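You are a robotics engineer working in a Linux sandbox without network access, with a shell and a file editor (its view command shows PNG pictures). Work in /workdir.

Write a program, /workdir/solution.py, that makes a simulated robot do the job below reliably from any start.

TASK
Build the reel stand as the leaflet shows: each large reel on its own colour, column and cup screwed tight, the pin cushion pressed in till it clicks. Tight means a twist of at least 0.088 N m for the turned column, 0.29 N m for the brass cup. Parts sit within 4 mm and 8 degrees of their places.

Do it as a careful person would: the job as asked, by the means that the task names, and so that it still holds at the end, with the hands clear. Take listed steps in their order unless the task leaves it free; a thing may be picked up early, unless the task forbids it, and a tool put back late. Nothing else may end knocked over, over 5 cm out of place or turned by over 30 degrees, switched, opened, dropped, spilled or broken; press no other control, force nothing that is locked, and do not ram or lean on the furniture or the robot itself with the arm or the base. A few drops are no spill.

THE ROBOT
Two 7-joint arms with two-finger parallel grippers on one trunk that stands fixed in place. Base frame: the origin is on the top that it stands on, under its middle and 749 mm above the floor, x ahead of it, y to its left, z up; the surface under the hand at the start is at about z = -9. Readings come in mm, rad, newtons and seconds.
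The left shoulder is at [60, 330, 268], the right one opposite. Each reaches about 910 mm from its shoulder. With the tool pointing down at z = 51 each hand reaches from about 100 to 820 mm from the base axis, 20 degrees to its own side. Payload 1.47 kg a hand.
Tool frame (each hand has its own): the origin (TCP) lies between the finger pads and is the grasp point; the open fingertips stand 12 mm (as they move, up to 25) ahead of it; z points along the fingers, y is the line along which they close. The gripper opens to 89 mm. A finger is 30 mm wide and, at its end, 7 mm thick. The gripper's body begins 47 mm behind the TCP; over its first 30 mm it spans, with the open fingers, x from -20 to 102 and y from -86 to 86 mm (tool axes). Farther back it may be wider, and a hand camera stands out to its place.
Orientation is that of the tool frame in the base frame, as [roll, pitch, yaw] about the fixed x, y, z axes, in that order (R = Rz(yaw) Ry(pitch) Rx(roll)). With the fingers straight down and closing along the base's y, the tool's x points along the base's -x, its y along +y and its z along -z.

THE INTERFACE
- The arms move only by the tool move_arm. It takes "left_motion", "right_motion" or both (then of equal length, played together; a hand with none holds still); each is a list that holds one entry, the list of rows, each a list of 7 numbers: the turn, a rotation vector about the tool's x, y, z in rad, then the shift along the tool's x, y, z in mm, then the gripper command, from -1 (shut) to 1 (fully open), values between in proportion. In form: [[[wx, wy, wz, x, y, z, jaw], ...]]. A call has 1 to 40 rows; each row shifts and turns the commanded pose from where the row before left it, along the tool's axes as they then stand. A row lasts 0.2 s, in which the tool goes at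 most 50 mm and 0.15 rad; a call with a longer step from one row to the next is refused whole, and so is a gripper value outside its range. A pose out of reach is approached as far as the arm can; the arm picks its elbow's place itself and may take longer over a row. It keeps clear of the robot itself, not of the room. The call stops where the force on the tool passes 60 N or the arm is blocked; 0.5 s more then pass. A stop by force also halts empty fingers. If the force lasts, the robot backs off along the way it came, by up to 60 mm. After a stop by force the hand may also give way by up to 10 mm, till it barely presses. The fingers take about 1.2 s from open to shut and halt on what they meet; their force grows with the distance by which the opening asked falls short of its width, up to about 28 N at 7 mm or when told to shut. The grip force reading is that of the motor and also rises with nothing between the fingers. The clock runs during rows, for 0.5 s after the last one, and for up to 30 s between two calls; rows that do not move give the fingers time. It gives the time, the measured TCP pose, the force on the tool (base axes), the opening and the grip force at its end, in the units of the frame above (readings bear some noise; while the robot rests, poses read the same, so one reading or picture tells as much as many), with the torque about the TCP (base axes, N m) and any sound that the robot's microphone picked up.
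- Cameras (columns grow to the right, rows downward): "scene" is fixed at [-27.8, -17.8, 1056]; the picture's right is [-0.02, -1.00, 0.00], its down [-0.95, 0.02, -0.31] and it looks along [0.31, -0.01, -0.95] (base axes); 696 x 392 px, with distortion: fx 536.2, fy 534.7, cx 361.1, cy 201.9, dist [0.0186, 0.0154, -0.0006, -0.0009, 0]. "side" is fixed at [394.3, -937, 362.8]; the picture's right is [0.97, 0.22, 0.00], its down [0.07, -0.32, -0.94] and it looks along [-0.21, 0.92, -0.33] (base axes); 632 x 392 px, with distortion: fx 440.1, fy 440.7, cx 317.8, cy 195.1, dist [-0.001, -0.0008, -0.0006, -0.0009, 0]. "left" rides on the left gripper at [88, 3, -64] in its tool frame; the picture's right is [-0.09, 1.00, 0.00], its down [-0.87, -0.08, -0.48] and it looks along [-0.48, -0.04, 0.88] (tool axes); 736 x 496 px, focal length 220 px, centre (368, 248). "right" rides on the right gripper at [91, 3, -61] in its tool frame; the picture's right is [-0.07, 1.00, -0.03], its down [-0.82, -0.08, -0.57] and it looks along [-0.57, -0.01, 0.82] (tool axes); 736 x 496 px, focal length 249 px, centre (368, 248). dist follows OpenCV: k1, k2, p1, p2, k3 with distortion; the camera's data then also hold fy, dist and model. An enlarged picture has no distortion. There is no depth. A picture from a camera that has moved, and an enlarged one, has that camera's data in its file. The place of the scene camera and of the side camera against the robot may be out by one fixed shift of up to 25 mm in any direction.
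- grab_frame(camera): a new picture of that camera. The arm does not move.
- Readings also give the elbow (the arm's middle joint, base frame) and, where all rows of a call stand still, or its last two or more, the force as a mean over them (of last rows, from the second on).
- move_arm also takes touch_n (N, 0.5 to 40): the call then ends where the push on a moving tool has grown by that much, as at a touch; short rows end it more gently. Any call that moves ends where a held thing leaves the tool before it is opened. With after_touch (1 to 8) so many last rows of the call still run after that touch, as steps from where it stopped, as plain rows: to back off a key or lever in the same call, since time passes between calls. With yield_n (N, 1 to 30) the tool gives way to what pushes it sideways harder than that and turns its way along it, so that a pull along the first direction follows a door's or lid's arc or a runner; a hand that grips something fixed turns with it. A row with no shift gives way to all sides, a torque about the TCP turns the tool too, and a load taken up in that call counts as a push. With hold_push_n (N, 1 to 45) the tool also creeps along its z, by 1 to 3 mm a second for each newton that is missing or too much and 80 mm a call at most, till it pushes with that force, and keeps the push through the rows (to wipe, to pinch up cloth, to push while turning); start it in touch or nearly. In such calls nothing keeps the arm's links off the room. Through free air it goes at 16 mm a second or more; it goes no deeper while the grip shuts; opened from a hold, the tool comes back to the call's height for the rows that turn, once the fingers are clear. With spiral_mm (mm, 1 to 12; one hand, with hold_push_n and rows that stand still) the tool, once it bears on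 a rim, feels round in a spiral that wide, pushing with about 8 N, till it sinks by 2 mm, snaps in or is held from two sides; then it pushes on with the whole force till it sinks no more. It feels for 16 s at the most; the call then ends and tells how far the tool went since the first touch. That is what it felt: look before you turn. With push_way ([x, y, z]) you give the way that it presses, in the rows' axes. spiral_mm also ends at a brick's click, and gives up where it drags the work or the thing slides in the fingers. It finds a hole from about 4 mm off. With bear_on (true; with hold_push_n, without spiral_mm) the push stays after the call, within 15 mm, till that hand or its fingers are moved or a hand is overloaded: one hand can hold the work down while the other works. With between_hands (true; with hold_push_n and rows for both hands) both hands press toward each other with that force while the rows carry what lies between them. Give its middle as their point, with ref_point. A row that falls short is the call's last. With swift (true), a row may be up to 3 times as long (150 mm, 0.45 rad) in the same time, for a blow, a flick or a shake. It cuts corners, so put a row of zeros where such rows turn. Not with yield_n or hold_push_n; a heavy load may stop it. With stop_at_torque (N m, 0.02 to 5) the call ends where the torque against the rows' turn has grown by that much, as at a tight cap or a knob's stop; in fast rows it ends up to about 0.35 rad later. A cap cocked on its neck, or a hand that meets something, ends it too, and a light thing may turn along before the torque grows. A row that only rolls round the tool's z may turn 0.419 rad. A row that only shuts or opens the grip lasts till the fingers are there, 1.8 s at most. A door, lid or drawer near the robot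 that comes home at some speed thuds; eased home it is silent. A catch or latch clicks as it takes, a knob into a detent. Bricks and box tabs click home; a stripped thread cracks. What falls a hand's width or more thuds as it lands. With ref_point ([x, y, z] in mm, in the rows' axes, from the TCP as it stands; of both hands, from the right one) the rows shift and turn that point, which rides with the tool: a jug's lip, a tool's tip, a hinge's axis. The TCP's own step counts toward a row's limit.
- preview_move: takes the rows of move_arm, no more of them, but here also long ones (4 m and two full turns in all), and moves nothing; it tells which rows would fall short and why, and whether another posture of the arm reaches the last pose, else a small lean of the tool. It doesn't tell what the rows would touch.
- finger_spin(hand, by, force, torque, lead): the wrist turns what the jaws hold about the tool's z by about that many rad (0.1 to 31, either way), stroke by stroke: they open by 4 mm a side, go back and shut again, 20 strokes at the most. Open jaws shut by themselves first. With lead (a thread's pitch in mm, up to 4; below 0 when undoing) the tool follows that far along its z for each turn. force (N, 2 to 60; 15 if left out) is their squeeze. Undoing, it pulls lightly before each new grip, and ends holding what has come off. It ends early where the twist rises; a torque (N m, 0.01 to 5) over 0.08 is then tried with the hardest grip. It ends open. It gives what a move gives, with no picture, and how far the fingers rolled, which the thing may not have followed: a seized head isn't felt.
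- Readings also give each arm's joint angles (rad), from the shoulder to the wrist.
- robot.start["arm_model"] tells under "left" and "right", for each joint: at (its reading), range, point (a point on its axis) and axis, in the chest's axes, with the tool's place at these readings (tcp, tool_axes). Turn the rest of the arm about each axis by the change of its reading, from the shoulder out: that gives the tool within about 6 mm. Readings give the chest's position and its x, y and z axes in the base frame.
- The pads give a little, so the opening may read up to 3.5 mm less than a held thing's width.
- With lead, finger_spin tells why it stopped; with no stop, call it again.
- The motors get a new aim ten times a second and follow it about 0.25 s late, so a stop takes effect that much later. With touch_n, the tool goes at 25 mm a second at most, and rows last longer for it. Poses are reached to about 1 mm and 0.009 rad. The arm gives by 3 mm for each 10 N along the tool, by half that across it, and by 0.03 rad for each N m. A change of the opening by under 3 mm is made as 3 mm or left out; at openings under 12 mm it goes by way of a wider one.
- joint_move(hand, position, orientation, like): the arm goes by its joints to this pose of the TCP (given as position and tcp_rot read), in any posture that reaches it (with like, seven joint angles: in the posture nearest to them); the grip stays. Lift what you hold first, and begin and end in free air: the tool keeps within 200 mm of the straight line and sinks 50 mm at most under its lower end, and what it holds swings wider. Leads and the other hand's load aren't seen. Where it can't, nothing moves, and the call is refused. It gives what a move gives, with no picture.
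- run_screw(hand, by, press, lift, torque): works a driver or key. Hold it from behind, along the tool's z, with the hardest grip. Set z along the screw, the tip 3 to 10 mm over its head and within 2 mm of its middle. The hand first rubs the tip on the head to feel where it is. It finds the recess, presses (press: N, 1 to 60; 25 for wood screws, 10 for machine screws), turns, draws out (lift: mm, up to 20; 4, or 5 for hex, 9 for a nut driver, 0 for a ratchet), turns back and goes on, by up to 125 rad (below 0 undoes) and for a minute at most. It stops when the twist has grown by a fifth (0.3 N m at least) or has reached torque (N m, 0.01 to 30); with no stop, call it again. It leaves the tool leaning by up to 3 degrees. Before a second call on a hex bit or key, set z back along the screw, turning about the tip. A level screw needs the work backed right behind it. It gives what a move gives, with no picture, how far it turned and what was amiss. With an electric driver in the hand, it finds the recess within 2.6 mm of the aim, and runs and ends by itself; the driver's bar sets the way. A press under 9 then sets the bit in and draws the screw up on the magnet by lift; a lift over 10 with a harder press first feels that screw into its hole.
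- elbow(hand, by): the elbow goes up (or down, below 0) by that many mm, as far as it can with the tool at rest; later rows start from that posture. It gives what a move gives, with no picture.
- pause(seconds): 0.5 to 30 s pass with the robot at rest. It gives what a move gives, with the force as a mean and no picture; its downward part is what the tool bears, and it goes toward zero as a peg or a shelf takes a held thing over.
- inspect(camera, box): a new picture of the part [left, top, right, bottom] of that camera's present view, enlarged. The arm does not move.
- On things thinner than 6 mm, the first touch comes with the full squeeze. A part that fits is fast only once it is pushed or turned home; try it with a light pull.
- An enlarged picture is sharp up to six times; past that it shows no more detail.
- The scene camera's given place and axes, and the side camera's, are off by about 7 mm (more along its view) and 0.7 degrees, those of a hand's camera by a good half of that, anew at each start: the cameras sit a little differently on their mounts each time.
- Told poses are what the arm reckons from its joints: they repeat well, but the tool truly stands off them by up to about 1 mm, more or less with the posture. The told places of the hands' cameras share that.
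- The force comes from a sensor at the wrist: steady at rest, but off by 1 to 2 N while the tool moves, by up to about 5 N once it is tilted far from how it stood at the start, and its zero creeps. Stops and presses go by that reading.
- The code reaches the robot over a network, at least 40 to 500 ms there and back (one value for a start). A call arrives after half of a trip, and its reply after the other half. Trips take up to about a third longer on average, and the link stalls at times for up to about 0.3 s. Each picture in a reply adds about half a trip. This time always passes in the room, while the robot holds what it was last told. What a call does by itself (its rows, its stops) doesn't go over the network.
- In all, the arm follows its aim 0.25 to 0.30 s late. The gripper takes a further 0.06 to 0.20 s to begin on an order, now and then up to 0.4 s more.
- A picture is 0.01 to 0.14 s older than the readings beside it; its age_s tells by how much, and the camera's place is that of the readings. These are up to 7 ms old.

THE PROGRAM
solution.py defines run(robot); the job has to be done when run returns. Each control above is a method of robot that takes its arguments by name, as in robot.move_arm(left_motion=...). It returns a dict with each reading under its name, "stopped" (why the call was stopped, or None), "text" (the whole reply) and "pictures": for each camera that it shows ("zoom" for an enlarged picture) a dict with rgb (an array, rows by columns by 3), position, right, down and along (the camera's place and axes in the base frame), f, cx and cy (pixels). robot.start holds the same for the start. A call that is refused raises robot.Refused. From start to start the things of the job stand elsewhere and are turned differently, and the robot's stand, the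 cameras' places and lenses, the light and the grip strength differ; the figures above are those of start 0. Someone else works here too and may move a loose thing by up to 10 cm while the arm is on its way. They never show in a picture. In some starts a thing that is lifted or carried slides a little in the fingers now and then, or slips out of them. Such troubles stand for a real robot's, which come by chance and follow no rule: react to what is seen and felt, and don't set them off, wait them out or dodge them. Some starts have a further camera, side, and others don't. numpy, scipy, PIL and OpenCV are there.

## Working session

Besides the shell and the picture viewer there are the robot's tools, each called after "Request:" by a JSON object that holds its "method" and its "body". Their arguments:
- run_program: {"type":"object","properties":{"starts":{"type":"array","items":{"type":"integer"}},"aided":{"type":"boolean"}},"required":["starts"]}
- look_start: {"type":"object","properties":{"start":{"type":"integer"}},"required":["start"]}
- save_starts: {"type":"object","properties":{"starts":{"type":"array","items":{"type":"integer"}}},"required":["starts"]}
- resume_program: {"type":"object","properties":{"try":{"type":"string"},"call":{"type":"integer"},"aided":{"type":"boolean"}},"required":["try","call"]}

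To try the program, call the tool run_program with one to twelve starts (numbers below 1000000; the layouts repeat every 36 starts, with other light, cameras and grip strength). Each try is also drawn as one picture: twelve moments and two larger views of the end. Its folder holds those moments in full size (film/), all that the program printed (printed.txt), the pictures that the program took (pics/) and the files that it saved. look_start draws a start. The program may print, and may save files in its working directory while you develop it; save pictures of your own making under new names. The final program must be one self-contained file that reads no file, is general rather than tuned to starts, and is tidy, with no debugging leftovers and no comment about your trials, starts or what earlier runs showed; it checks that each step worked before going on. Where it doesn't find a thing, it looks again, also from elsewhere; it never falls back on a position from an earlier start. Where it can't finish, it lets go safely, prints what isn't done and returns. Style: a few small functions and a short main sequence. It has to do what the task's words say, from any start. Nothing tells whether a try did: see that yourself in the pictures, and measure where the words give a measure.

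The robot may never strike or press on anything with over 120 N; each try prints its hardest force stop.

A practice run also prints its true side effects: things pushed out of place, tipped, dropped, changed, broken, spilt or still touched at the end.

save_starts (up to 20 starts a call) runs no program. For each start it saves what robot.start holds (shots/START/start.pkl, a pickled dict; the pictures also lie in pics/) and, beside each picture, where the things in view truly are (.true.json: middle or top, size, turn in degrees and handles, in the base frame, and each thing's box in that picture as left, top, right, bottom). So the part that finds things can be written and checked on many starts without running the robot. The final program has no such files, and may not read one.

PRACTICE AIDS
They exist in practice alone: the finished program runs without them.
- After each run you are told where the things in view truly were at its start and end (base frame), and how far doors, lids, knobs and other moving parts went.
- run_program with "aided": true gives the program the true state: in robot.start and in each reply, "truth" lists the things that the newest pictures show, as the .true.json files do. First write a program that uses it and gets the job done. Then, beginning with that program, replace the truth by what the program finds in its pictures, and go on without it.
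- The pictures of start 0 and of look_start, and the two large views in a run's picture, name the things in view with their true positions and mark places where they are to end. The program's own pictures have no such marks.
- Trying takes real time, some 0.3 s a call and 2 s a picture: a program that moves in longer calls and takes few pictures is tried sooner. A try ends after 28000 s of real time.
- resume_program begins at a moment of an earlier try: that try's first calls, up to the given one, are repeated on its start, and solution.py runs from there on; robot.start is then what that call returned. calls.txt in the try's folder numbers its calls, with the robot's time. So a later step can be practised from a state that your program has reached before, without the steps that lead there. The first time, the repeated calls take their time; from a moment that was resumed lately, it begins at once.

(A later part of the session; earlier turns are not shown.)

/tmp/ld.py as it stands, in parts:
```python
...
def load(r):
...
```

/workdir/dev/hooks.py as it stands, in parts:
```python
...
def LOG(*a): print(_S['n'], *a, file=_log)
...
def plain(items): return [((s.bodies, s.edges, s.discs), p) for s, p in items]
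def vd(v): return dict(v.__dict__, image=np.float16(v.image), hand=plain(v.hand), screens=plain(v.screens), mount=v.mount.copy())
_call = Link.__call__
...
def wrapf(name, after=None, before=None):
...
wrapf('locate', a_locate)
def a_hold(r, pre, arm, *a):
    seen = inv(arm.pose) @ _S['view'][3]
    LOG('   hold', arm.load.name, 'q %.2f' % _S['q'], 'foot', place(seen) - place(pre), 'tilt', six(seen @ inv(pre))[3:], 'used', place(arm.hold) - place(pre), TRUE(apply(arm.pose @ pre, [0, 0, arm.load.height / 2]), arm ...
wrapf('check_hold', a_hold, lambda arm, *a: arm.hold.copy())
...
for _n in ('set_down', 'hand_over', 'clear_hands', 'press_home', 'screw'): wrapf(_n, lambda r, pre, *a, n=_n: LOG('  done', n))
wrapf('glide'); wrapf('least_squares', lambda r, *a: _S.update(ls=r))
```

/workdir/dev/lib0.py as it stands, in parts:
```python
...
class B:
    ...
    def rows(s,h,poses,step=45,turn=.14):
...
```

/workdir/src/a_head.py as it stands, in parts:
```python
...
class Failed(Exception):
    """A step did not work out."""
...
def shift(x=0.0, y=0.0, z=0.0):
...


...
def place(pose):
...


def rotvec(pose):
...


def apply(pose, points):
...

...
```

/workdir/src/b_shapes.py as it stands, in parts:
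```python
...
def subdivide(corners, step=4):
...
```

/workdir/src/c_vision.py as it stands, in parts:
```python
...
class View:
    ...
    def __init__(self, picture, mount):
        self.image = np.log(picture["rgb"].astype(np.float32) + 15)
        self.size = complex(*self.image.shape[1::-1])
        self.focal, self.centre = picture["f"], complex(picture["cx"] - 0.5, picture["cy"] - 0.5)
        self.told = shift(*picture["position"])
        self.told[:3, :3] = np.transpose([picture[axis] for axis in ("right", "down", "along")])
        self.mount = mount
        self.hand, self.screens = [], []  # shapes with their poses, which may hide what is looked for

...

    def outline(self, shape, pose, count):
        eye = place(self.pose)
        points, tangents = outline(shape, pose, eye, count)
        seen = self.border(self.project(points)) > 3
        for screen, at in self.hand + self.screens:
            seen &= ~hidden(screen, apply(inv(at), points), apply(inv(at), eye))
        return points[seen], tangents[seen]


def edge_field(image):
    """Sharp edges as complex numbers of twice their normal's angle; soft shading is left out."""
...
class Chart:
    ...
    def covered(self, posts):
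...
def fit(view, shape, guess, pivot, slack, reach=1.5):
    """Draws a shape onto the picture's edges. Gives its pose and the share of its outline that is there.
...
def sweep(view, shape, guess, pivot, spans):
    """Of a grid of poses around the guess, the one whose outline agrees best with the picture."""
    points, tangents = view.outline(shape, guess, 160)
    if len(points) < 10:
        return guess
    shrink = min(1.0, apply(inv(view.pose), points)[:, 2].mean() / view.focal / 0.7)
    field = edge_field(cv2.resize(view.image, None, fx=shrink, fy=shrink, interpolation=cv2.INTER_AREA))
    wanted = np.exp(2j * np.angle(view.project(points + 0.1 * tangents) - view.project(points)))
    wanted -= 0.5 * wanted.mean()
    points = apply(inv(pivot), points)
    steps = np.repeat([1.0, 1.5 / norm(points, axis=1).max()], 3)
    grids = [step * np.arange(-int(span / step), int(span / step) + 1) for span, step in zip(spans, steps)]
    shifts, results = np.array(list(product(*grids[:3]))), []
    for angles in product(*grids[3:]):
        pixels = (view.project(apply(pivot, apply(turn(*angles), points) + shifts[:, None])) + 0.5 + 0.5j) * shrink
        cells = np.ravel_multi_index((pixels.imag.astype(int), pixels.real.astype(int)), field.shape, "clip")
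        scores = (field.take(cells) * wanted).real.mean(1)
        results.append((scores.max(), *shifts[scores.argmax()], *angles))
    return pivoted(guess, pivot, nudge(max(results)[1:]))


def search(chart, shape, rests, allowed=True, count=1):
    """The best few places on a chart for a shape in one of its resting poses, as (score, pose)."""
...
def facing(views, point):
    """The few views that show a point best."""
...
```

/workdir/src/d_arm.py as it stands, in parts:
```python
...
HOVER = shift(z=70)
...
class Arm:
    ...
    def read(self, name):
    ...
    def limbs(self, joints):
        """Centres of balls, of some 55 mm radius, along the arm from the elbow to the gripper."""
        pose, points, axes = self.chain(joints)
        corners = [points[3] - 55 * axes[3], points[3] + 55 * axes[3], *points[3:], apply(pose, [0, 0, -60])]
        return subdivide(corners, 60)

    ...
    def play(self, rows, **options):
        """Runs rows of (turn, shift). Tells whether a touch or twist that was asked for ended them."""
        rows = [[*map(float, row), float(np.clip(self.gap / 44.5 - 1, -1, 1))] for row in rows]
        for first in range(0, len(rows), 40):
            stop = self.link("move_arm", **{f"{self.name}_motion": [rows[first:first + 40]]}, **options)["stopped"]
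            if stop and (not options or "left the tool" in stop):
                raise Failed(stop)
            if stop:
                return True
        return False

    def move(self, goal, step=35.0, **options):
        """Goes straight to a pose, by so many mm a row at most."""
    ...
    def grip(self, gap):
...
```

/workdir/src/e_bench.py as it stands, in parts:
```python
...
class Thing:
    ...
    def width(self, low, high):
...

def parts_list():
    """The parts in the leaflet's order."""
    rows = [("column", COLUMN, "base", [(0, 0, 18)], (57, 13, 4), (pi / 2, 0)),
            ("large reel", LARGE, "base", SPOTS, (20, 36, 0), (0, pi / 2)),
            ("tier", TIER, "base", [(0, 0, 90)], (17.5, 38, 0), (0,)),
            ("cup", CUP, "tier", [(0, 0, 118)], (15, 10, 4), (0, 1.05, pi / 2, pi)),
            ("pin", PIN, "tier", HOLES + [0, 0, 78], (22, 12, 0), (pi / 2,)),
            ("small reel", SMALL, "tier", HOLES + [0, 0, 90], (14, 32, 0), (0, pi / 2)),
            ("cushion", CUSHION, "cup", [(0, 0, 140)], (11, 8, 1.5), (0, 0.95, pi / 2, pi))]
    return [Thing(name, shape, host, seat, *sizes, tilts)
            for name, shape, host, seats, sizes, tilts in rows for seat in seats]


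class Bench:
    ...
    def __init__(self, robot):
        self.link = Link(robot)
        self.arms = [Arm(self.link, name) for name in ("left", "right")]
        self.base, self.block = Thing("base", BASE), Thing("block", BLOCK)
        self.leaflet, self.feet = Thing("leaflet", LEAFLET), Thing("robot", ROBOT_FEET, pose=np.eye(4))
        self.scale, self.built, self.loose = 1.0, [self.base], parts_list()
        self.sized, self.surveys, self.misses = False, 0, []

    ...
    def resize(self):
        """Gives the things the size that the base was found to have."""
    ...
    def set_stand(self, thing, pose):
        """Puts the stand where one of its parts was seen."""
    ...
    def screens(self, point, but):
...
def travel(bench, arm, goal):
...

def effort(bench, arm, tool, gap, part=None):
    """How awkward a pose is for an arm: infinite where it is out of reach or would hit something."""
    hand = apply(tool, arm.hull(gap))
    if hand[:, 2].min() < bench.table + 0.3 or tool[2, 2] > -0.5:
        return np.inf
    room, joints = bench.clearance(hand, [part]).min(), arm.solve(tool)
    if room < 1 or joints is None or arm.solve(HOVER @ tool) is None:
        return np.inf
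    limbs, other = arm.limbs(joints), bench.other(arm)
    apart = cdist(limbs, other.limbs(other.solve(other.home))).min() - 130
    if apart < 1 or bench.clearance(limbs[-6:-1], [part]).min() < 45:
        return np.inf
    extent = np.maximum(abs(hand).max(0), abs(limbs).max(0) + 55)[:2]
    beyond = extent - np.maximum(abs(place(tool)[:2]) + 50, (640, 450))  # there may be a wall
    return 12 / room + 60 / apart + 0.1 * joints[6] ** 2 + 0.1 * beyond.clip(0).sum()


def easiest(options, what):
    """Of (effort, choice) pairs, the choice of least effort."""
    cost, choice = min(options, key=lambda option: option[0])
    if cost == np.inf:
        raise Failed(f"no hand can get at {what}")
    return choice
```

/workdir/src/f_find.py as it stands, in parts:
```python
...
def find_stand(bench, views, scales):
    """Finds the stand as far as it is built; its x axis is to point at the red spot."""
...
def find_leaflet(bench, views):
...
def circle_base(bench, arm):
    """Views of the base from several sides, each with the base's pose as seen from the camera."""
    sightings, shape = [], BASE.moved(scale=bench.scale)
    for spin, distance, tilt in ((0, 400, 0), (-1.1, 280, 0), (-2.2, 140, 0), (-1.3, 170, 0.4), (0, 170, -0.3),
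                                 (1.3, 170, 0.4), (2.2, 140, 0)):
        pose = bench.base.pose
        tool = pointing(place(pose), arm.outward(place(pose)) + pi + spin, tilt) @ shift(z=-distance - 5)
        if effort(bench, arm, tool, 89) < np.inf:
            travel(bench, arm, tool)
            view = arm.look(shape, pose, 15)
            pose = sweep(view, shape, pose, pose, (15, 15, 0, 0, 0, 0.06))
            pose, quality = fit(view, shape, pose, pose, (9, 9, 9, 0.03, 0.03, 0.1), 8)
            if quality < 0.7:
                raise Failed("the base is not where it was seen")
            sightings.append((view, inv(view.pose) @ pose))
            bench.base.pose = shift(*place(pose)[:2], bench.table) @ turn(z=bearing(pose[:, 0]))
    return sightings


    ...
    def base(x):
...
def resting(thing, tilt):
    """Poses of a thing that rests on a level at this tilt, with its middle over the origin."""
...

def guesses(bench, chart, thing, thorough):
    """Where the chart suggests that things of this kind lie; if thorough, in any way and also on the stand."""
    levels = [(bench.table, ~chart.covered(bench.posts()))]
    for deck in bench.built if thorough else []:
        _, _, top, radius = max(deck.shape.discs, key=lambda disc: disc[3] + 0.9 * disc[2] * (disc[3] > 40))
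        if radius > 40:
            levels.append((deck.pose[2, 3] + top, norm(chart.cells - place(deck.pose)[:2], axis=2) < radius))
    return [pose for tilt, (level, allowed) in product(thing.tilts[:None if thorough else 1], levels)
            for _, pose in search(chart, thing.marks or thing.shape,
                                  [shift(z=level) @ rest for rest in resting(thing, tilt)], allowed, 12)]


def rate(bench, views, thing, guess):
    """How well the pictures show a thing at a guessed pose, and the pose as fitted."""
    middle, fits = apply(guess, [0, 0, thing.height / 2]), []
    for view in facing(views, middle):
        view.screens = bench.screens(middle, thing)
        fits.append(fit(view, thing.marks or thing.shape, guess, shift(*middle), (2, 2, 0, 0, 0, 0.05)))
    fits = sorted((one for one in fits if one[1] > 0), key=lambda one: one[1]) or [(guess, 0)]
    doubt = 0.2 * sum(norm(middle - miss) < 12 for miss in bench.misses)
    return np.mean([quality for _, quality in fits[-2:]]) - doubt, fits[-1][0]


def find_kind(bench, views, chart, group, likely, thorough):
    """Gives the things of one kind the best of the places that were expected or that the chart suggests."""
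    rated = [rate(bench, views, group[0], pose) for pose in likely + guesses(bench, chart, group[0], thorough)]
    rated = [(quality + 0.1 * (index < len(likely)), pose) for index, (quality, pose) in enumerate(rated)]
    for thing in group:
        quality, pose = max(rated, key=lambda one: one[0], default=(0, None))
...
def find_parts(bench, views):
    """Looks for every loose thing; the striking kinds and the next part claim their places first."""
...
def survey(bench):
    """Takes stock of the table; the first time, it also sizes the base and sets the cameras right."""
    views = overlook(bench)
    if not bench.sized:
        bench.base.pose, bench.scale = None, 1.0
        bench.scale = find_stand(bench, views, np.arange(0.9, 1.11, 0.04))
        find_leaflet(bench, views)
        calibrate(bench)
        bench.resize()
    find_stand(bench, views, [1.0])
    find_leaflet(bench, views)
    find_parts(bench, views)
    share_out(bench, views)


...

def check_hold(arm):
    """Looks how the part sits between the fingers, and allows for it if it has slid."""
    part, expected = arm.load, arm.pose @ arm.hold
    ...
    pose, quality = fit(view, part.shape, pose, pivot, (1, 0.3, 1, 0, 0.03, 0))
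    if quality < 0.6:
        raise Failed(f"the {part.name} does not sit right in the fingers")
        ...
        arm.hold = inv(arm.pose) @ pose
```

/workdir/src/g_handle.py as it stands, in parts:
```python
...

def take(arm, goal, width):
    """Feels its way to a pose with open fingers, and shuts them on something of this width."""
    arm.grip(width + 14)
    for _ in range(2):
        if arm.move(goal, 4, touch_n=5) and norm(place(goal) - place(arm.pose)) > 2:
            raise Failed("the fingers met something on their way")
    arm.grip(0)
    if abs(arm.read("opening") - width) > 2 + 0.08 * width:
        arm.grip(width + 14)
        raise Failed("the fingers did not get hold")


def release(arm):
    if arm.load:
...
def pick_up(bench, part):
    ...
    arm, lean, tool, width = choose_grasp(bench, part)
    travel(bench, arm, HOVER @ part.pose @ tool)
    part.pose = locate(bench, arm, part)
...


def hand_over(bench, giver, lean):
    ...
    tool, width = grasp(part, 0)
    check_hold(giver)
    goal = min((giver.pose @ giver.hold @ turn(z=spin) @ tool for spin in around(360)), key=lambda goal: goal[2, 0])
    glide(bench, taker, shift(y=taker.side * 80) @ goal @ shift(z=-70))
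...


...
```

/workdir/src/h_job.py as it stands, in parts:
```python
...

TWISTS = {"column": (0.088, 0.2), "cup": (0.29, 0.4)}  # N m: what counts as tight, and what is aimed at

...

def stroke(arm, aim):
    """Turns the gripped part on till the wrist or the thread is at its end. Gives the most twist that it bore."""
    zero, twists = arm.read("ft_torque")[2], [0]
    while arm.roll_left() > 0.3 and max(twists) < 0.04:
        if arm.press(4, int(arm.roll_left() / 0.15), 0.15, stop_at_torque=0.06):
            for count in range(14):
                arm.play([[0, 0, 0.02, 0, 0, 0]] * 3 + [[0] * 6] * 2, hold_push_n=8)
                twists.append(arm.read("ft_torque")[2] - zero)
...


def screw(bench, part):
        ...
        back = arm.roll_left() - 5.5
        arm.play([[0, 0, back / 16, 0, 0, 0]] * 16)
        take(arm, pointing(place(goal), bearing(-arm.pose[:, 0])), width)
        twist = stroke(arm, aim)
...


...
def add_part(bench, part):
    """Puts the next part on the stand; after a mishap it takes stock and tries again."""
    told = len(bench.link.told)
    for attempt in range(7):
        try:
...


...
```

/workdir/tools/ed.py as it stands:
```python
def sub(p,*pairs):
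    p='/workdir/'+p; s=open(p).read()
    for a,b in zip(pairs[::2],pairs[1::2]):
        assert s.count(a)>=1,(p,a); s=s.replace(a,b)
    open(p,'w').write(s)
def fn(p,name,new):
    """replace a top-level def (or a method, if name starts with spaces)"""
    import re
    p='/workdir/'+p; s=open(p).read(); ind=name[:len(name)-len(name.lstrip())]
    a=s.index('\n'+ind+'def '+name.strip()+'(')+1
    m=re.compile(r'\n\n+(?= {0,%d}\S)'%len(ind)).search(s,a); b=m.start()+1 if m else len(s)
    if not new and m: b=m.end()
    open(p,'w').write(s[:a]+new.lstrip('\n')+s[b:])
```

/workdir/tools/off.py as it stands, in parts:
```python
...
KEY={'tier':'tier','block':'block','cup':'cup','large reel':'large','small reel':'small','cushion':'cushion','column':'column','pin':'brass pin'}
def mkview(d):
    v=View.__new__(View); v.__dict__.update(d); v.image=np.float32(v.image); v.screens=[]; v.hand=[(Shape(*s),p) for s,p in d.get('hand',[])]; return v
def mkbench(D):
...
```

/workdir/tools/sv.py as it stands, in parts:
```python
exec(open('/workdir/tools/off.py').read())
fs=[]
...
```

View /tmp/m1.png

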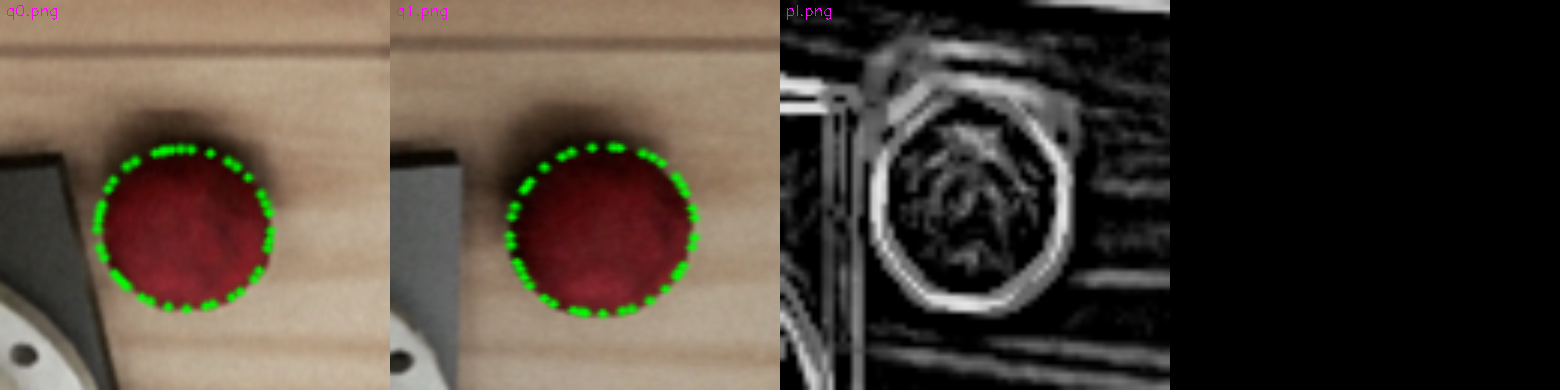

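```bash
cd /workdir && cat > /tmp/p.py <<'E'
exec(open('/workdir/tools/ed.py').read())
sub('src/c_vision.py','''    shrink = min(1.0, apply(inv(view.pose), points)[:, 2].mean() / view.focal / 0.7)
    field = edge_field(cv2.resize(view.image, None, fx=shrink, fy=shrink, interpolation=cv2.INTER_AREA))
''','''    shrink = np.clip(round(norm(place(view.pose) - place(pivot)) / view.focal / 0.7, 1), 0.2, 1)
    field = view.edges(shrink)
''','''        self.mount = mount
''','''        self.mount, self.fields = mount, {}
''','''    def outline(self''','''    def edges(self, shrink):
        if shrink not in self.fields:
            self.fields[shrink] = edge_field(cv2.resize(self.image, None, None, shrink, shrink, cv2.INTER_AREA))
        return self.fields[shrink]

    def outline(self''')
fn('src/f_find.py','guesses','''
def guesses(bench, chart, thing, thorough):
    """Where the chart suggests that things of this kind lie; if thorough, in any way and also on the stand."""
    posts, poses = bench.posts(), []
    decks = [(DECKS[deck.name] * bench.scale, chart.covered(deck.shape.posts(deck.pose)))
             for deck in bench.built if deck.name in DECKS and thorough]
    for tilt, (height, area) in product(thing.tilts if thorough else thing.tilts[:1], [(0, True), *decks]):
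        free = area & ~chart.covered(posts[posts[:, 2] > bench.table + height + 1])
        rests = [shift(z=bench.table + height) @ rest for rest in resting(thing, tilt)]
        poses += [pose for _, pose in search(chart, thing.marks or thing.shape, rests, free, 2 if height else 12)]
    return poses
''')
fn('src/f_find.py','rate','''
def rate(bench, views, thing, guess):
    """How well the pictures show a thing near a guessed pose, and the pose as fitted."""
    shape, middle = thing.marks or thing.shape, apply(guess, [0, 0, thing.height / 2])
    qualities = []
    for view in facing(views, middle):
        view.screens = bench.screens(middle, thing)
        if not qualities:
            guess = sweep(view, shape, guess, shift(*middle), (7, 7, 0, 0, 0, 0.06))
        pose, quality = fit(view, shape, guess, shift(*middle), (2, 2, 0, 0, 0, 0.05))
        if quality:
            guess = guess if qualities else pose
            qualities.append(quality)
    doubt = 0.2 * sum(norm(middle - miss) < 12 for miss in bench.misses)
    return np.mean(sorted(qualities)[-2:] or [0]) - doubt, guess
''')
src=open('/workdir/src/f_find.py').read(); ch=src[src.index('def check_hold'):]
fn('src/f_find.py','check_hold','')
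s=open('/workdir/src/f_find.py').read().rstrip()+'\n'; open('/workdir/src/f_find.py','w').write(s)
sub('src/f_find.py','''    find_stand(bench, views, [1.0])
''','''    find_stand(bench, views, [1.0])
    deck = [thing for thing in bench.built if thing.name in DECKS][-1]
    bench.set_stand(deck, rate(bench, views, deck, deck.pose)[1])
''')
sub('src/e_bench.py','''def parts_list''','''DECKS = {"base": 18, "tier": 105}  # the heights of the stand's flat tops


def parts_list''','self.sized, self.surveys, self.misses = False, 0, []','''self.sized, self.surveys = False, 0
        self.misses, self.tried = [], []  # for the part at hand: places it was not at, and poses already tried''',
'''    return 12 / room''','''    again = sum(norm(place(old) - place(tool)) < 30 and norm(rotvec(inv(old) @ tool)) < 0.3 for old in bench.tried)
    return 5 * again + 12 / room''',
'''def easiest(options, what):
    """Of (effort, choice) pairs, the choice of least effort."""
    cost, choice = min(options, key=lambda option: option[0])
    if cost == np.inf:
        raise Failed(f"no hand can get at {what}")
''','''def easiest(options, what):
    """Of (effort, choice) pairs, the choice of least effort."""
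    cost, choice = min(options, key=lambda option: option[0])
    if cost == np.inf:
        raise Failed(f"no hand can get at {what}")
''','''def effort(''','''def hover(bench, arm, tool):
    bench.tried.append(tool)
    travel(bench, arm, HOVER @ tool)


def effort(''')
sub('src/g_handle.py','    check_hold(giver)\n','','    check_hold(arm)\n','','travel(bench, arm, HOVER @ ','hover(bench, arm, ')
sub('src/h_job.py','travel(bench, arm, HOVER @ ','hover(bench, arm, ','    told = len(bench.link.told)\n','    told, bench.misses, bench.tried = len(bench.link.told), [], []\n',
'(0.088, 0.2)','(0.088, 0.25)','(0.29, 0.4)','(0.29, 0.39)','def stroke(arm, aim):','def stroke(arm, zero, aim):','    zero, twists = arm.read("ft_torque")[2], [0]\n','    twists = [0]\n',
'range(14)','range(24)','[[0, 0, 0.02, 0, 0, 0]] * 3 + [[0] * 6] * 2','[[0, 0, 0.02, 0, 0, 0]] * 2 + [[0] * 6] * 3',
'''        arm.play([[0, 0, back / 16, 0, 0, 0]] * 16)
''','''        arm.play([[0, 0, back / 16, 0, 0, 0]] * 16 + [[0] * 6] * 5)
        zero = arm.read("ft_torque")[2]
''','stroke(arm, aim)','stroke(arm, zero, aim)')
sub('src/d_arm.py','along the arm from the elbow to','along the arm from the shoulder to','''        corners = [points[3] - 55 * axes[3], points[3] + 55 * axes[3], *points[3:], apply(pose, [0, 0, -60])]
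        return subdivide(corners, 60)''','''        housings = [points[joint] + aside * axes[joint] for joint in (1, 3) for aside in (-55, 55)]
        return np.vstack([housings, subdivide([*points, apply(pose, [0, 0, -60])], 60)])''',
'''            stop = self.link("move_arm", **{f"{self.name}_motion": [rows[first:first + 40]]}, **options)["stopped"]
''','''            reply = self.link("move_arm", **{f"{self.name}_motion": [rows[first:first + 40]]}, **options)
            stop = reply["stopped"]
''')
fn('src/g_handle.py','take','''
def take(arm, goal, width):
    """Feels its way to a pose with open fingers, and shuts them on something of this width."""
    arm.grip(width + 14)
    for step in (5, 2):
        arm.move(goal, step, touch_n=5)
        if norm(place(goal) - place(arm.pose)) > 3:
            raise Failed("the fingers were held up on their way")
    arm.grip(0)
    if abs(arm.read("opening") - width) > 2 + 0.08 * width:
        arm.grip(width + 14)
        raise Failed("the fingers did not get hold")
''')
ch=ch.replace('def check_hold','def check_hold').split('    if quality < 0.6')[0].replace("    pose = sweep(view","    tight = fit(view, part.shape, expected, pivot, (0.5, 0.3, 0.5, 0, 0.01, 0)); _S['tight'] = (round(float(tight[1]), 2), place(inv(arm.pose) @ tight[0]) - place(arm.hold))\n    pose = sweep(view")
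sub('dev/hooks.py','def a_hold(',ch+'def a_hold(',"'used', place(arm.hold) - place(pre)","'tight', *_S['tight'], 'o', arm.read('opening')","wrapf('glide');","wrapf('look_at_stand', None, lambda b, arm, p: arm.load and check_hold(arm))\nwrapf('linear_sum_assignment', lambda r, pre, c: LOG('   hues', (10 * c[r] ** .5), 'next', 10 * np.sort(c, 1)[:, 1:2].ravel() ** .5))\nwrapf('glide');","mount=v.mount.copy())","mount=v.mount.copy(), fields={})")
sub('tools/off.py','v.screens=[];','v.screens=[]; v.fields={};')
E
python3 /tmp/p.py; tools/mk dev/hooks.py
cat > tools/tfind.py <<'E'
exec(open('/workdir/tools/off.py').read())
_fk,_rate=find_kind,rate
def rate(b,V,t,g): r=_rate(b,V,t,g); R.append(r); return r
def find_kind(b,V,ch,group,likely,th):
    R.clear(); _fk(b,V,ch,group,likely,th); name=group[0].name
    o=[];seen=[]
    for q,p in sorted(R,key=lambda r:-r[0]):
        m=apply(p,[0,0,group[0].height/2])
        if any(norm(m-x)<15 for x in seen): continue
        seen.append(m)
        if T:
            nt=min(T,key=lambda t:norm(m[:2]-t['centre'][:2])); d=norm(m[:2]-nt['centre'][:2])
            ok=KEY[name] in nt['name'] and d<4 or name in('cup','cushion') and d>25 and q>.75 or name=='block' and 'pin' in nt['name'] and d<22 or len(o)==len(group)
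        else: ok=not th
        o.append('%.0f'%(100*q)+('' if ok else '(%d,%d,%d)'%tuple(m))+('L' if p[2,2]<.9 else ''))
        if len(o)>len(group): break
    out.append(name[:5]+' '+' '.join(o[:-1])+' > '+o[-1])
for f in sys.argv[1:]:
    D=pickle.load(open(f,'rb')); T=D.get('truth'); V=[mkview(d) for d in D['views']]; b=mkbench(D); out=[]; R=[]; t0=time.time()
    for _ in range(D.get('built',1)-1): b.built.append(b.loose.pop(0))
    b.set_stand(b.base,b.base.pose); b.misses=D.get('misses',[])
    for t,p in zip([b.block]+b.loose,D.get('before',[])): t.pose=p
    if b.leaflet.pose is None: find_leaflet(b,V)
    find_parts(b,V); print(f[-13:-4],'%.0fs'%(time.time()-t0),' | '.join(out),flush=True)
E
tools/tf data/sv1{09,10,11,12,14,16,19,20}.pkl runs/019_start0/sv{1,2,3}.pkl runs/018_start0/sv8.pkl
```

```text
1276 /workdir/solution.py
ata/sv109 42s tier 93 > 31 | block 100 > 37 | colum 87L > 59 | cup 97 > 55 | cushi 96 > 53 | large 95 94 90 90 85 > 44 | small 90 87 85 82 > 36 | pin 99 98 98 98 > 77L
ata/sv110 43s tier 99 > 33 | block 100 > 73 | colum 86L > 50L | cup 98 > 55 | cushi 93 > 56 | large 93 93 87 82 74 > 46 | small 92 91 90 81 > 46 | pin 100 99 97 78(434,-474,1)L > 77L
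ata/sv111 42s tier 90 > 33 | block 99 > 37 | colum 85L > 79 | cup 98 > 60 | cushi 100 > 62 | large 90 85 83 82 76 > 27 | small 86 84 80 75 > 40 | pin 98 97 96 96 > 80L
ata/sv112 43s tier 97 > 25 | block 99 > 78 | colum 94L > 92 | cup 98 > 76 | cushi 100 > 73 | large 94 84 83 71 66 > 36 | small 84 84 80 70 > 41 | pin 98 98 94 94 > 79L
ata/sv114 44s tier 86 > 33 | block 99 > 81 | colum 78L > 77 | cup 97 > 64 | cushi 100 > 65 | large 94 90 90 81 73 > 40 | small 91 82 82 71 > 43 | pin 97 96 96 94 > 75L
ata/sv116 41s tier 96 > 34 | block 100 > 79 | colum 82L > 62 | cup 93 > 57 | cushi 99 > 62 | large 95 90 86 82 82 > 29 | small 84 76 72 69 > 38 | pin 99 98 96 95 > 66L
ata/sv119 41s tier 98 > 31 | block 100 > 67 | colum 98(422,-356,42) > 86L | cup 99 > 64 | cushi 100 > 62 | large 99 99 94 82 46(468,325,10) > 37 | small 91 86 85 85 > 47 | pin 98 98 97 96 > 86L
ata/sv120 35s tier 94 > 28 | block 100 > 78 | colum 87L > 85 | cup 98 > 66 | cushi 100 > 54 | large 89 88 87 87 86 > 39 | small 82 81 78 74 > 50 | pin 98 98 98 96 > 77L
tart0/sv1 38s tier 96 > 29 | block 100 > 81 | colum 94(404,-226,7)L > 61(485,336,49) | cup 96 > 61 | cushi 92 > 80 | large 97 96 94 91 88 > 50 | small 89 88 80 77 > 44 | pin 100 100 99 99 > 70L
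tart0/sv2 33s tier 97 > 26 | block 100 > 79 | large 92(503,236,14) > 64(399,-458,14) | cup 97 > 50 | cushi 92 > 49 | small 89 89 89 84 > 33 | pin 100 100 99 98 > 75L
tart0/sv3 20s block 79 > 58 | pin 98(366,344,20) 87(391,-128,-5)L > 74(142,-288,-5)L | cushi 95 > 51 | small 90 87 86 86 > 43
tart0/sv8 63s block 100 > 80 | cup 93(266,67,133) > 89(231,115,24) | cushi 97 > 49 | small 91 89 85 85 > 36 | pin 100 100 100 98 > 72L
```

```bash
cd /workdir && wc -l src/*.py dev/hooks.py && cat src/a_head.py src/b_shapes.py src/c_vision.py
```

```text
   83 src/a_head.py
  123 src/b_shapes.py
  188 src/c_vision.py
  143 src/d_arm.py
  182 src/e_bench.py
  187 src/f_find.py
  166 src/g_handle.py
  123 src/h_job.py
   81 dev/hooks.py
 1276 total
"""Builds the reel stand with two arms, guided by the hand cameras and the wrist sensors.

Lengths are in mm, angles in rad; a pose is a 4 x 4 matrix in the base frame.
"""
from dataclasses import dataclass, replace
from itertools import product

import cv2
import numpy as np
from numpy import pi
from numpy.linalg import inv, norm
from scipy.optimize import least_squares, linear_sum_assignment
from scipy.spatial.distance import cdist
from scipy.spatial.transform import Rotation


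class Failed(Exception):
    """A step did not work out."""


# ---------------------------------------------------------------- poses

def shift(x=0.0, y=0.0, z=0.0):
    pose = np.eye(4)
    pose[:3, 3] = x, y, z
    return pose


def turn(x=0.0, y=0.0, z=0.0):
    pose = np.eye(4)
    pose[:3, :3] = Rotation.from_rotvec([x, y, z]).as_matrix()
    return pose


def nudge(six):
    return shift(*six[:3]) @ turn(*six[3:])


def pivoted(pose, pivot, change):
    return pivot @ change @ inv(pivot) @ pose


def pointing(at, heading, tilt=0.0):
    """The tool pointing down, with its camera looking along the heading; a tilt raises the camera."""
    return shift(*at) @ turn(z=heading) @ turn(y=pi + tilt)


def place(pose):
    return pose[:3, 3]


def rotvec(pose):
    return Rotation.from_matrix(pose[:3, :3]).as_rotvec()


def apply(pose, points):
    return np.asarray(points) @ pose[:3, :3].T + place(pose)


def unit(vectors):
    return vectors / (norm(vectors, axis=-1, keepdims=True) + 1e-9)


def wrap(angle):
    return (angle + pi) % (2 * pi) - pi


def bearing(vector):
    return np.arctan2(vector[1], vector[0])


def around(count, span=2 * pi):
    return np.arange(count) * span / count


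def circle(count, radius=1.0):
    angles = around(count)
    return radius * np.c_[np.cos(angles), np.sin(angles), 0 * angles]


def box(xs, ys, zs, step):
    return np.array(list(product(*(np.linspace(a, b, int((b - a) / step) + 2) for a, b in (xs, ys, zs)))))


# ---------------------------------------------------------------- shapes

@dataclass
class Shape:
    """Turned bodies, further visible edges, and discs (x, y, z, radius) that fill the volume."""
    bodies: tuple = ()
    edges: tuple = ()
    discs: tuple = ()

    def __add__(self, other):
        return Shape(self.bodies + other.bodies, self.edges + other.edges, self.discs + other.discs)

    def moved(self, to=(0, 0, 0), scale=1.0):
        return Shape(tuple((at * scale + to, profile * scale) for at, profile in self.bodies),
                     tuple(edge * scale + to for edge in self.edges),
                     tuple(np.multiply(disc, scale) + [*to, 0] for disc in self.discs))

    def posts(self, pose):
        """Upright cylinders (x, y, top, radius) that cover the shape at this pose."""
        discs = np.array(self.discs, float)
        posts = np.c_[apply(pose, discs[:, :3]), discs[:, 3]]
        posts[:, 2] += discs[:, 3] * norm(pose[:2, 2])
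        return posts

    def rims(self, margin=0):
        return np.vstack([circle(12, radius + margin) + [x, y, z] for x, y, z, radius in self.discs])


def subdivide(corners, step=4):
    corners = np.array(corners, float)
    runs = [np.linspace(a, b, int(norm(b - a) / step) + 1, endpoint=False)
            for a, b in zip(corners, corners[1:])]
    return np.vstack(runs + [corners[-1]])


def turned(*profile):
    """A body of revolution, given as (radius, height) from the foot up."""
    closed = np.vstack([(0, profile[0][1]), subdivide(profile), (0, profile[-1][1])])
    return Shape(bodies=((np.zeros(3), closed),), discs=tuple((0, 0, z, r) for r, z in subdivide(profile, 10)))


def line(*corners):
    points = subdivide(corners)
    return Shape(edges=(np.stack([points[:-1], points[1:]], 1),))


def rings(height, *radii):
    return sum((line(*(circle(48, r) + [0, 0, height])[np.arange(-1, 48)]) for r in radii), Shape())


def copies(shape, places):
    return sum((shape.moved(at) for at in places), Shape())


def silhouette(profile, eye):
    """The edges of a turned body's mesh that lie between faces toward and away from the eye."""
    mesh = profile[:, :1, None] * circle(48) + profile[:, 1:, None] * [0, 0, 1]
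    beside = np.roll(mesh, 1, 1)
    facing = (np.cross(mesh[1:] - beside[:-1], beside[1:] - mesh[:-1]) * (eye - mesh[1:])).sum(-1) > 0
    along = np.stack([mesh[:-1], mesh[1:]], 2)[facing != np.roll(facing, -1, 1)]
    across = np.stack([mesh, beside], 2)[1:-1][facing[1:] != facing[:-1]]
    return np.vstack([along, across])


def hidden(shape, points, eye):
    """Tests each line of sight where it crosses a body's sections, and where it comes nearest to its axis."""
    rays, covered = unit(eye - points), np.zeros(len(points), bool)
    for at, profile in shape.bodies:
        starts, (radii, heights) = points - at, profile.T
        lengths = (heights - starts[:, 2:]) / (rays[:, 2:] + 1e-9)
        crossings = starts[:, None, :2] + lengths[..., None] * rays[:, None, :2]
        covered |= ((lengths > 0.7) & (norm(crossings, axis=2) < radii - 0.25)).any(1)
        nearest = -(starts * rays)[:, :2].sum(1) / (1 + 1e-9 - rays[:, 2] ** 2)
        x, y, z = (starts + np.maximum(nearest, 1)[:, None] * rays).T
        covered |= np.hypot(x, y) < np.interp(z, heights, radii, 0, 0) - 0.25
    return covered


def outline(shape, pose, eye, count):
    """Points and tangents, spread over the edges of the shape that are seen from the eye."""
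    eye = apply(inv(pose), eye)
    edges = np.vstack([*shape.edges, *(silhouette(profile, eye - at) + at for at, profile in shape.bodies)])
    edges = edges[~hidden(shape, edges.mean(1), eye)]
    lengths = np.cumsum(np.minimum(norm(edges[:, 1] - edges[:, 0], axis=1), 4))
    edges = apply(pose, edges[np.searchsorted(lengths, around(count, lengths[-1]))])
    return edges.mean(1), unit(edges[:, 1] - edges[:, 0])


def reel(radius, height, label, bore):
    thread = 0.95 * radius
    return (turned((radius, 0), (radius, 3.5), (thread, 3.5), (thread, height - 3.5),
                   (radius, height - 3.5), (radius, height))
            + rings(0, radius, label, bore) + rings(3.5, thread)
            + rings(height, radius, label, bore) + rings(height - 3.5, thread))


SPOTS = circle(5, 60) + [0, 0, 18]
HOLES = circle(4, 44) + [0, 0, 15]
SLOTS = np.array([[x, 0, 5] for x in (-54, -18, 18, 54)])
BASE = (turned((90, 0), (90, 16), (88, 18))
        + copies(rings(0.3, 22.5) + turned((3.5, 0), (3.5, 34), (2.4, 36)), SPOTS))
COLUMN = (turned((15, 0), (15, 16), (11.5, 25), (12.3, 46), (11.8, 54), (10.3, 63), (15, 68), (15, 72),
                 (3.8, 72), (3.8, 108), (2.5, 110)) + rings(0, 15, 4) + rings(72, 15))
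LARGE = reel(17, 44, 14.45, 5.9)
SMALL = reel(12.5, 30, 10.6, 5.55)
TIER = (turned((61, 0), (61, 13.5), (59.5, 15), (14, 15), (14, 27), (13, 28)) + rings(28, 4.35)
        + copies(rings(0, 3.7, 6.8), HOLES))
CUP = turned((11, 0), (11, 2), (8.8, 10), (11, 19), (22, 19), (22, 30)) + rings(30, 22, 13.3) + rings(0, 11, 4)
PIN = turned((2.5, 0), (3.4, 2.4), (3.4, 41.6), (2.5, 44)) + rings(0, 2.5) + rings(44, 2.5)
CUSHION = (turned((12.5, 0), (12.5, 8), (19, 9), (21.5, 14), (21.3, 20.5), (18, 26), (13, 29), (5, 30))
           + rings(0, 12.5))
BLOCK = (copies(turned((20, 0), (20, 20)), [(x, 0, 0) for x in range(-50, 51, 10)])
         + Shape(discs=tuple((x, y, 20, 8) for x in (-64, 64) for y in (-14, 14))))
FULL_BLOCK = (line((-70, -20, 20), (70, -20, 20), (70, 20, 20), (-70, 20, 20), (-70, -20, 20))
              + copies(turned((3.4, 15), (3.4, 41.6), (2.5, 44)), SLOTS))
LEAFLET = (line((100, -208, 173), (0, -208, 2), (0, 208, 2), (100, 208, 173))
           + Shape(discs=tuple((z * 0.57 + 8, y, z + 10, 22) for z in range(0, 280, 30) for y in range(-225, 226, 25))))
ROBOT_FEET = (turned((57, 0), (57, 55), (38, 60), (38, 150))
              + copies(turned((64, 0), (64, 12), (50, 25), (50, 330))
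                       + Shape(discs=tuple((x, y, 0, 20) for x in range(-60, 61, 20) for y in (-45, 0, 45))),
                       [(60, 330, 0), (60, -330, 0)]))


# ---------------------------------------------------------------- seeing

class View:
    """A hand camera's picture. `mount` is that camera's correction, shared by all its views."""

    def __init__(self, picture, mount):
        self.image = np.log(picture["rgb"].astype(np.float32) + 15)
        self.size = complex(*self.image.shape[1::-1])
        self.focal, self.centre = picture["f"], complex(picture["cx"] - 0.5, picture["cy"] - 0.5)
        self.told = shift(*picture["position"])
        self.told[:3, :3] = np.transpose([picture[axis] for axis in ("right", "down", "along")])
        self.mount, self.fields = mount, {}
        self.hand, self.screens = [], []  # shapes with their poses, which may hide what is looked for

    @property
    def pose(self):
        return self.told @ self.mount

    def project(self, points):
        """Pixels as complex numbers, column + 1j * row."""
        x, y, z = np.moveaxis(apply(inv(self.pose), points), -1, 0)
        return self.centre + self.focal * (x + 1j * y) / np.maximum(z, 1)

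    def border(self, pixels):
        rest = self.size - 1 - 1j - pixels
        return np.minimum(np.minimum(pixels.real, pixels.imag), np.minimum(rest.real, rest.imag))

    def colours(self, pixels, blur=0.7):
        return cv2.remap(cv2.GaussianBlur(self.image, (0, 0), blur), np.float32(pixels.real),
                         np.float32(pixels.imag), cv2.INTER_CUBIC, borderMode=cv2.BORDER_REPLICATE)

    def edges(self, shrink):
        if shrink not in self.fields:
            self.fields[shrink] = edge_field(cv2.resize(self.image, None, None, shrink, shrink, cv2.INTER_AREA))
        return self.fields[shrink]

    def outline(self, shape, pose, count):
        eye = place(self.pose)
        points, tangents = outline(shape, pose, eye, count)
        seen = self.border(self.project(points)) > 3
        for screen, at in self.hand + self.screens:
            seen &= ~hidden(screen, apply(inv(at), points), apply(inv(at), eye))
        return points[seen], tangents[seen]


def edge_field(image):
    """Sharp edges as complex numbers of twice their normal's angle; soft shading is left out."""
    dx, dy = np.gradient(cv2.GaussianBlur(image, (0, 0), 0.5), axis=(0, 1))
    slopes = ((dx + 1j * dy) ** 2).sum(2)
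    steep = np.sqrt(abs(slopes))
    sharp = np.maximum(steep - 0.85 * cv2.GaussianBlur(steep, (0, 0), 2.5), 0)
    return slopes / (abs(slopes) + 1e-9) * sharp / (sharp + 0.04)


class Chart:
    """The directions of the edges in some views, laid out on level planes over a part of the table."""

    def __init__(self, views, low, high, step):
        self.views, self.step, self.planes = views, step, {}
        self.cells = np.moveaxis(np.mgrid[low[0]:high[0]:step, low[1]:high[1]:step], 0, -1)
        self.shape = self.cells.shape[:2]
        self.spare = self.shape[1] * int(150 / step)

    def covered(self, posts):
        mask = np.zeros(self.shape, np.uint8)
        for x, y, _, radius in np.rint((posts - [*self.cells[0, 0], 0, 0]) / self.step).astype(int).tolist():
            cv2.circle(mask, (y, x), radius, 1, -1)
        return mask > 0

    def plane(self, z):
        if z not in self.planes:
            points = np.insert(self.cells, 2, z, axis=2)
            total, weights = 0, 0.01
            for view in self.views:
                pixels, rays = view.project(points), place(view.pose) - points
                weight = np.clip(view.border(pixels) / 8, 0, 1) * unit(rays)[..., 2] ** 6
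                image = view.colours(pixels, 0.4 * self.step * view.focal / max(rays[0, 0, 2], 50))
                total += weight * edge_field(image)
                weights += weight
            field = np.pad((total / weights).ravel(), self.spare)
            self.planes[z] = np.float32([field.real, field.imag])
        return self.planes[z]

    def match(self, points, tangents):
        """For each cell, how well the edges agree with an outline that is shifted there."""
        wanted = -np.exp(2j * bearing(tangents.T))
        wanted -= 0.8 * wanted.mean()  # grain that runs all one way earns little
        score = np.zeros(self.shape, np.float32).ravel()
        for (x, y, z), way in zip(np.rint(points / self.step).astype(int), wanted / abs(wanted).sum()):
            first = self.spare + x * self.shape[1] + y
            score += np.float32([way.real, way.imag]) @ self.plane(z * self.step)[:, first:first + score.size]
        return score.reshape(self.shape)


def nearest_edges(view, points, tangents, reach):
    """Searches across an outline for edges: their pixels, the normals (in mm a pixel), their strengths."""
    pixels = view.project(points)
    along = view.project(points + 0.1 * tangents) - pixels
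    along /= abs(along) + 1e-12
    per_mm = view.focal / apply(inv(view.pose), points)[:, 2].mean()
    half = int(2 * reach * per_mm) + 6
    steps = np.arange(-half, half + 1) / 2
    lines = pixels[:, None] + 1j * along[:, None] * steps
    left, right = (view.colours(lines + side * along[:, None], 1.2) for side in (-1, 1))
    across = norm((left + right)[:, 4:] - (left + right)[:, :-4], axis=2) / 2
    strength = across / (across + 0.06 + norm(left - right, axis=2)[:, 2:-2])
    peaks = (across[:, 1:-1] >= across[:, 2:]) & (across[:, 1:-1] >= across[:, :-2])
    strength, steps = strength[:, 1:-1] * peaks, steps[3:-3]
    strength *= 1 - 0.4 * (steps / steps[0]) ** 2
    return pixels + 1j * along * steps[strength.argmax(1)], 1j * along / per_mm, strength.max(1)


def fit(view, shape, guess, pivot, slack, reach=1.5):
    """Draws a shape onto the picture's edges. Gives its pose and the share of its outline that is there.

    `slack` tells how far the pose may differ from the guess along and about the pivot's axes.
    """
    def posed(change):
        return pivoted(guess, pivot, nudge(change * slack))

    def misses(change):
        offsets = view.project(apply(posed(change), points)) - pixels
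        return np.r_[np.arctan(3 * (offsets * normals.conj()).real / width) * strength, change]

    best = np.zeros(6)
    for width in np.geomspace(reach, 0.5, 5):
        points, tangents = view.outline(shape, posed(best), 300)
        if len(points) < 20:
            return guess, 0.0
        pixels, normals, strength = nearest_edges(view, points, tangents, width)
        points = apply(inv(posed(best)), points)
        best = least_squares(misses, best, method="lm", max_nfev=100).x
    return posed(best), np.mean(strength > 0.4)


def sweep(view, shape, guess, pivot, spans):
    """Of a grid of poses around the guess, the one whose outline agrees best with the picture."""
    points, tangents = view.outline(shape, guess, 160)
    if len(points) < 10:
        return guess
    shrink = np.clip(round(norm(place(view.pose) - place(pivot)) / view.focal / 0.7, 1), 0.2, 1)
    field = view.edges(shrink)
    wanted = np.exp(2j * np.angle(view.project(points + 0.1 * tangents) - view.project(points)))
    wanted -= 0.5 * wanted.mean()
    points = apply(inv(pivot), points)
    steps = np.repeat([1.0, 1.5 / norm(points, axis=1).max()], 3)
    grids = [step * np.arange(-int(span / step), int(span / step) + 1) for span, step in zip(spans, steps)]
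    shifts, results = np.array(list(product(*grids[:3]))), []
    for angles in product(*grids[3:]):
        pixels = (view.project(apply(pivot, apply(turn(*angles), points) + shifts[:, None])) + 0.5 + 0.5j) * shrink
        cells = np.ravel_multi_index((pixels.imag.astype(int), pixels.real.astype(int)), field.shape, "clip")
        scores = (field.take(cells) * wanted).real.mean(1)
        results.append((scores.max(), *shifts[scores.argmax()], *angles))
    return pivoted(guess, pivot, nudge(max(results)[1:]))


def search(chart, shape, rests, allowed=True, count=1):
    """The best few places on a chart for a shape in one of its resting poses, as (score, pose)."""
    best = np.zeros(chart.shape, np.float32)
    which = np.zeros(best.shape, int)
    for index, rest in enumerate(rests):
        points, tangents = outline(shape, rest, (0.1, 0, 3000), 120)
        level = abs(tangents[:, 2]) < 0.9
        score = chart.match(points[level], tangents[level]) * allowed
        which[score > best] = index
        best = np.maximum(best, score)
    found = []
    for _ in range(count):
        cell = np.unravel_index(best.argmax(), best.shape)
        found.append((best[cell], shift(*chart.cells[cell]) @ rests[which[cell]]))
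        best[norm(chart.cells - chart.cells[cell], axis=2) < 18] = 0
    return found


def facing(views, point):
    """The few views that show a point best."""
    showing = [view for view in views if view.border(view.project(point)) > 15]
    return sorted(showing, key=lambda view: norm(place(view.pose) - point))[:3]


def hue(views, points):
    """Red and blue against green at some points, with each picture's colour cast taken out."""
    colours = [np.median(view.colours(view.project(points[None]))[0], 0) - np.median(view.image, (0, 1))
               for view in facing(views, points.mean(0))]
    red, green, blue = np.mean(colours, 0)
    return np.array([red - green, blue - green])
```

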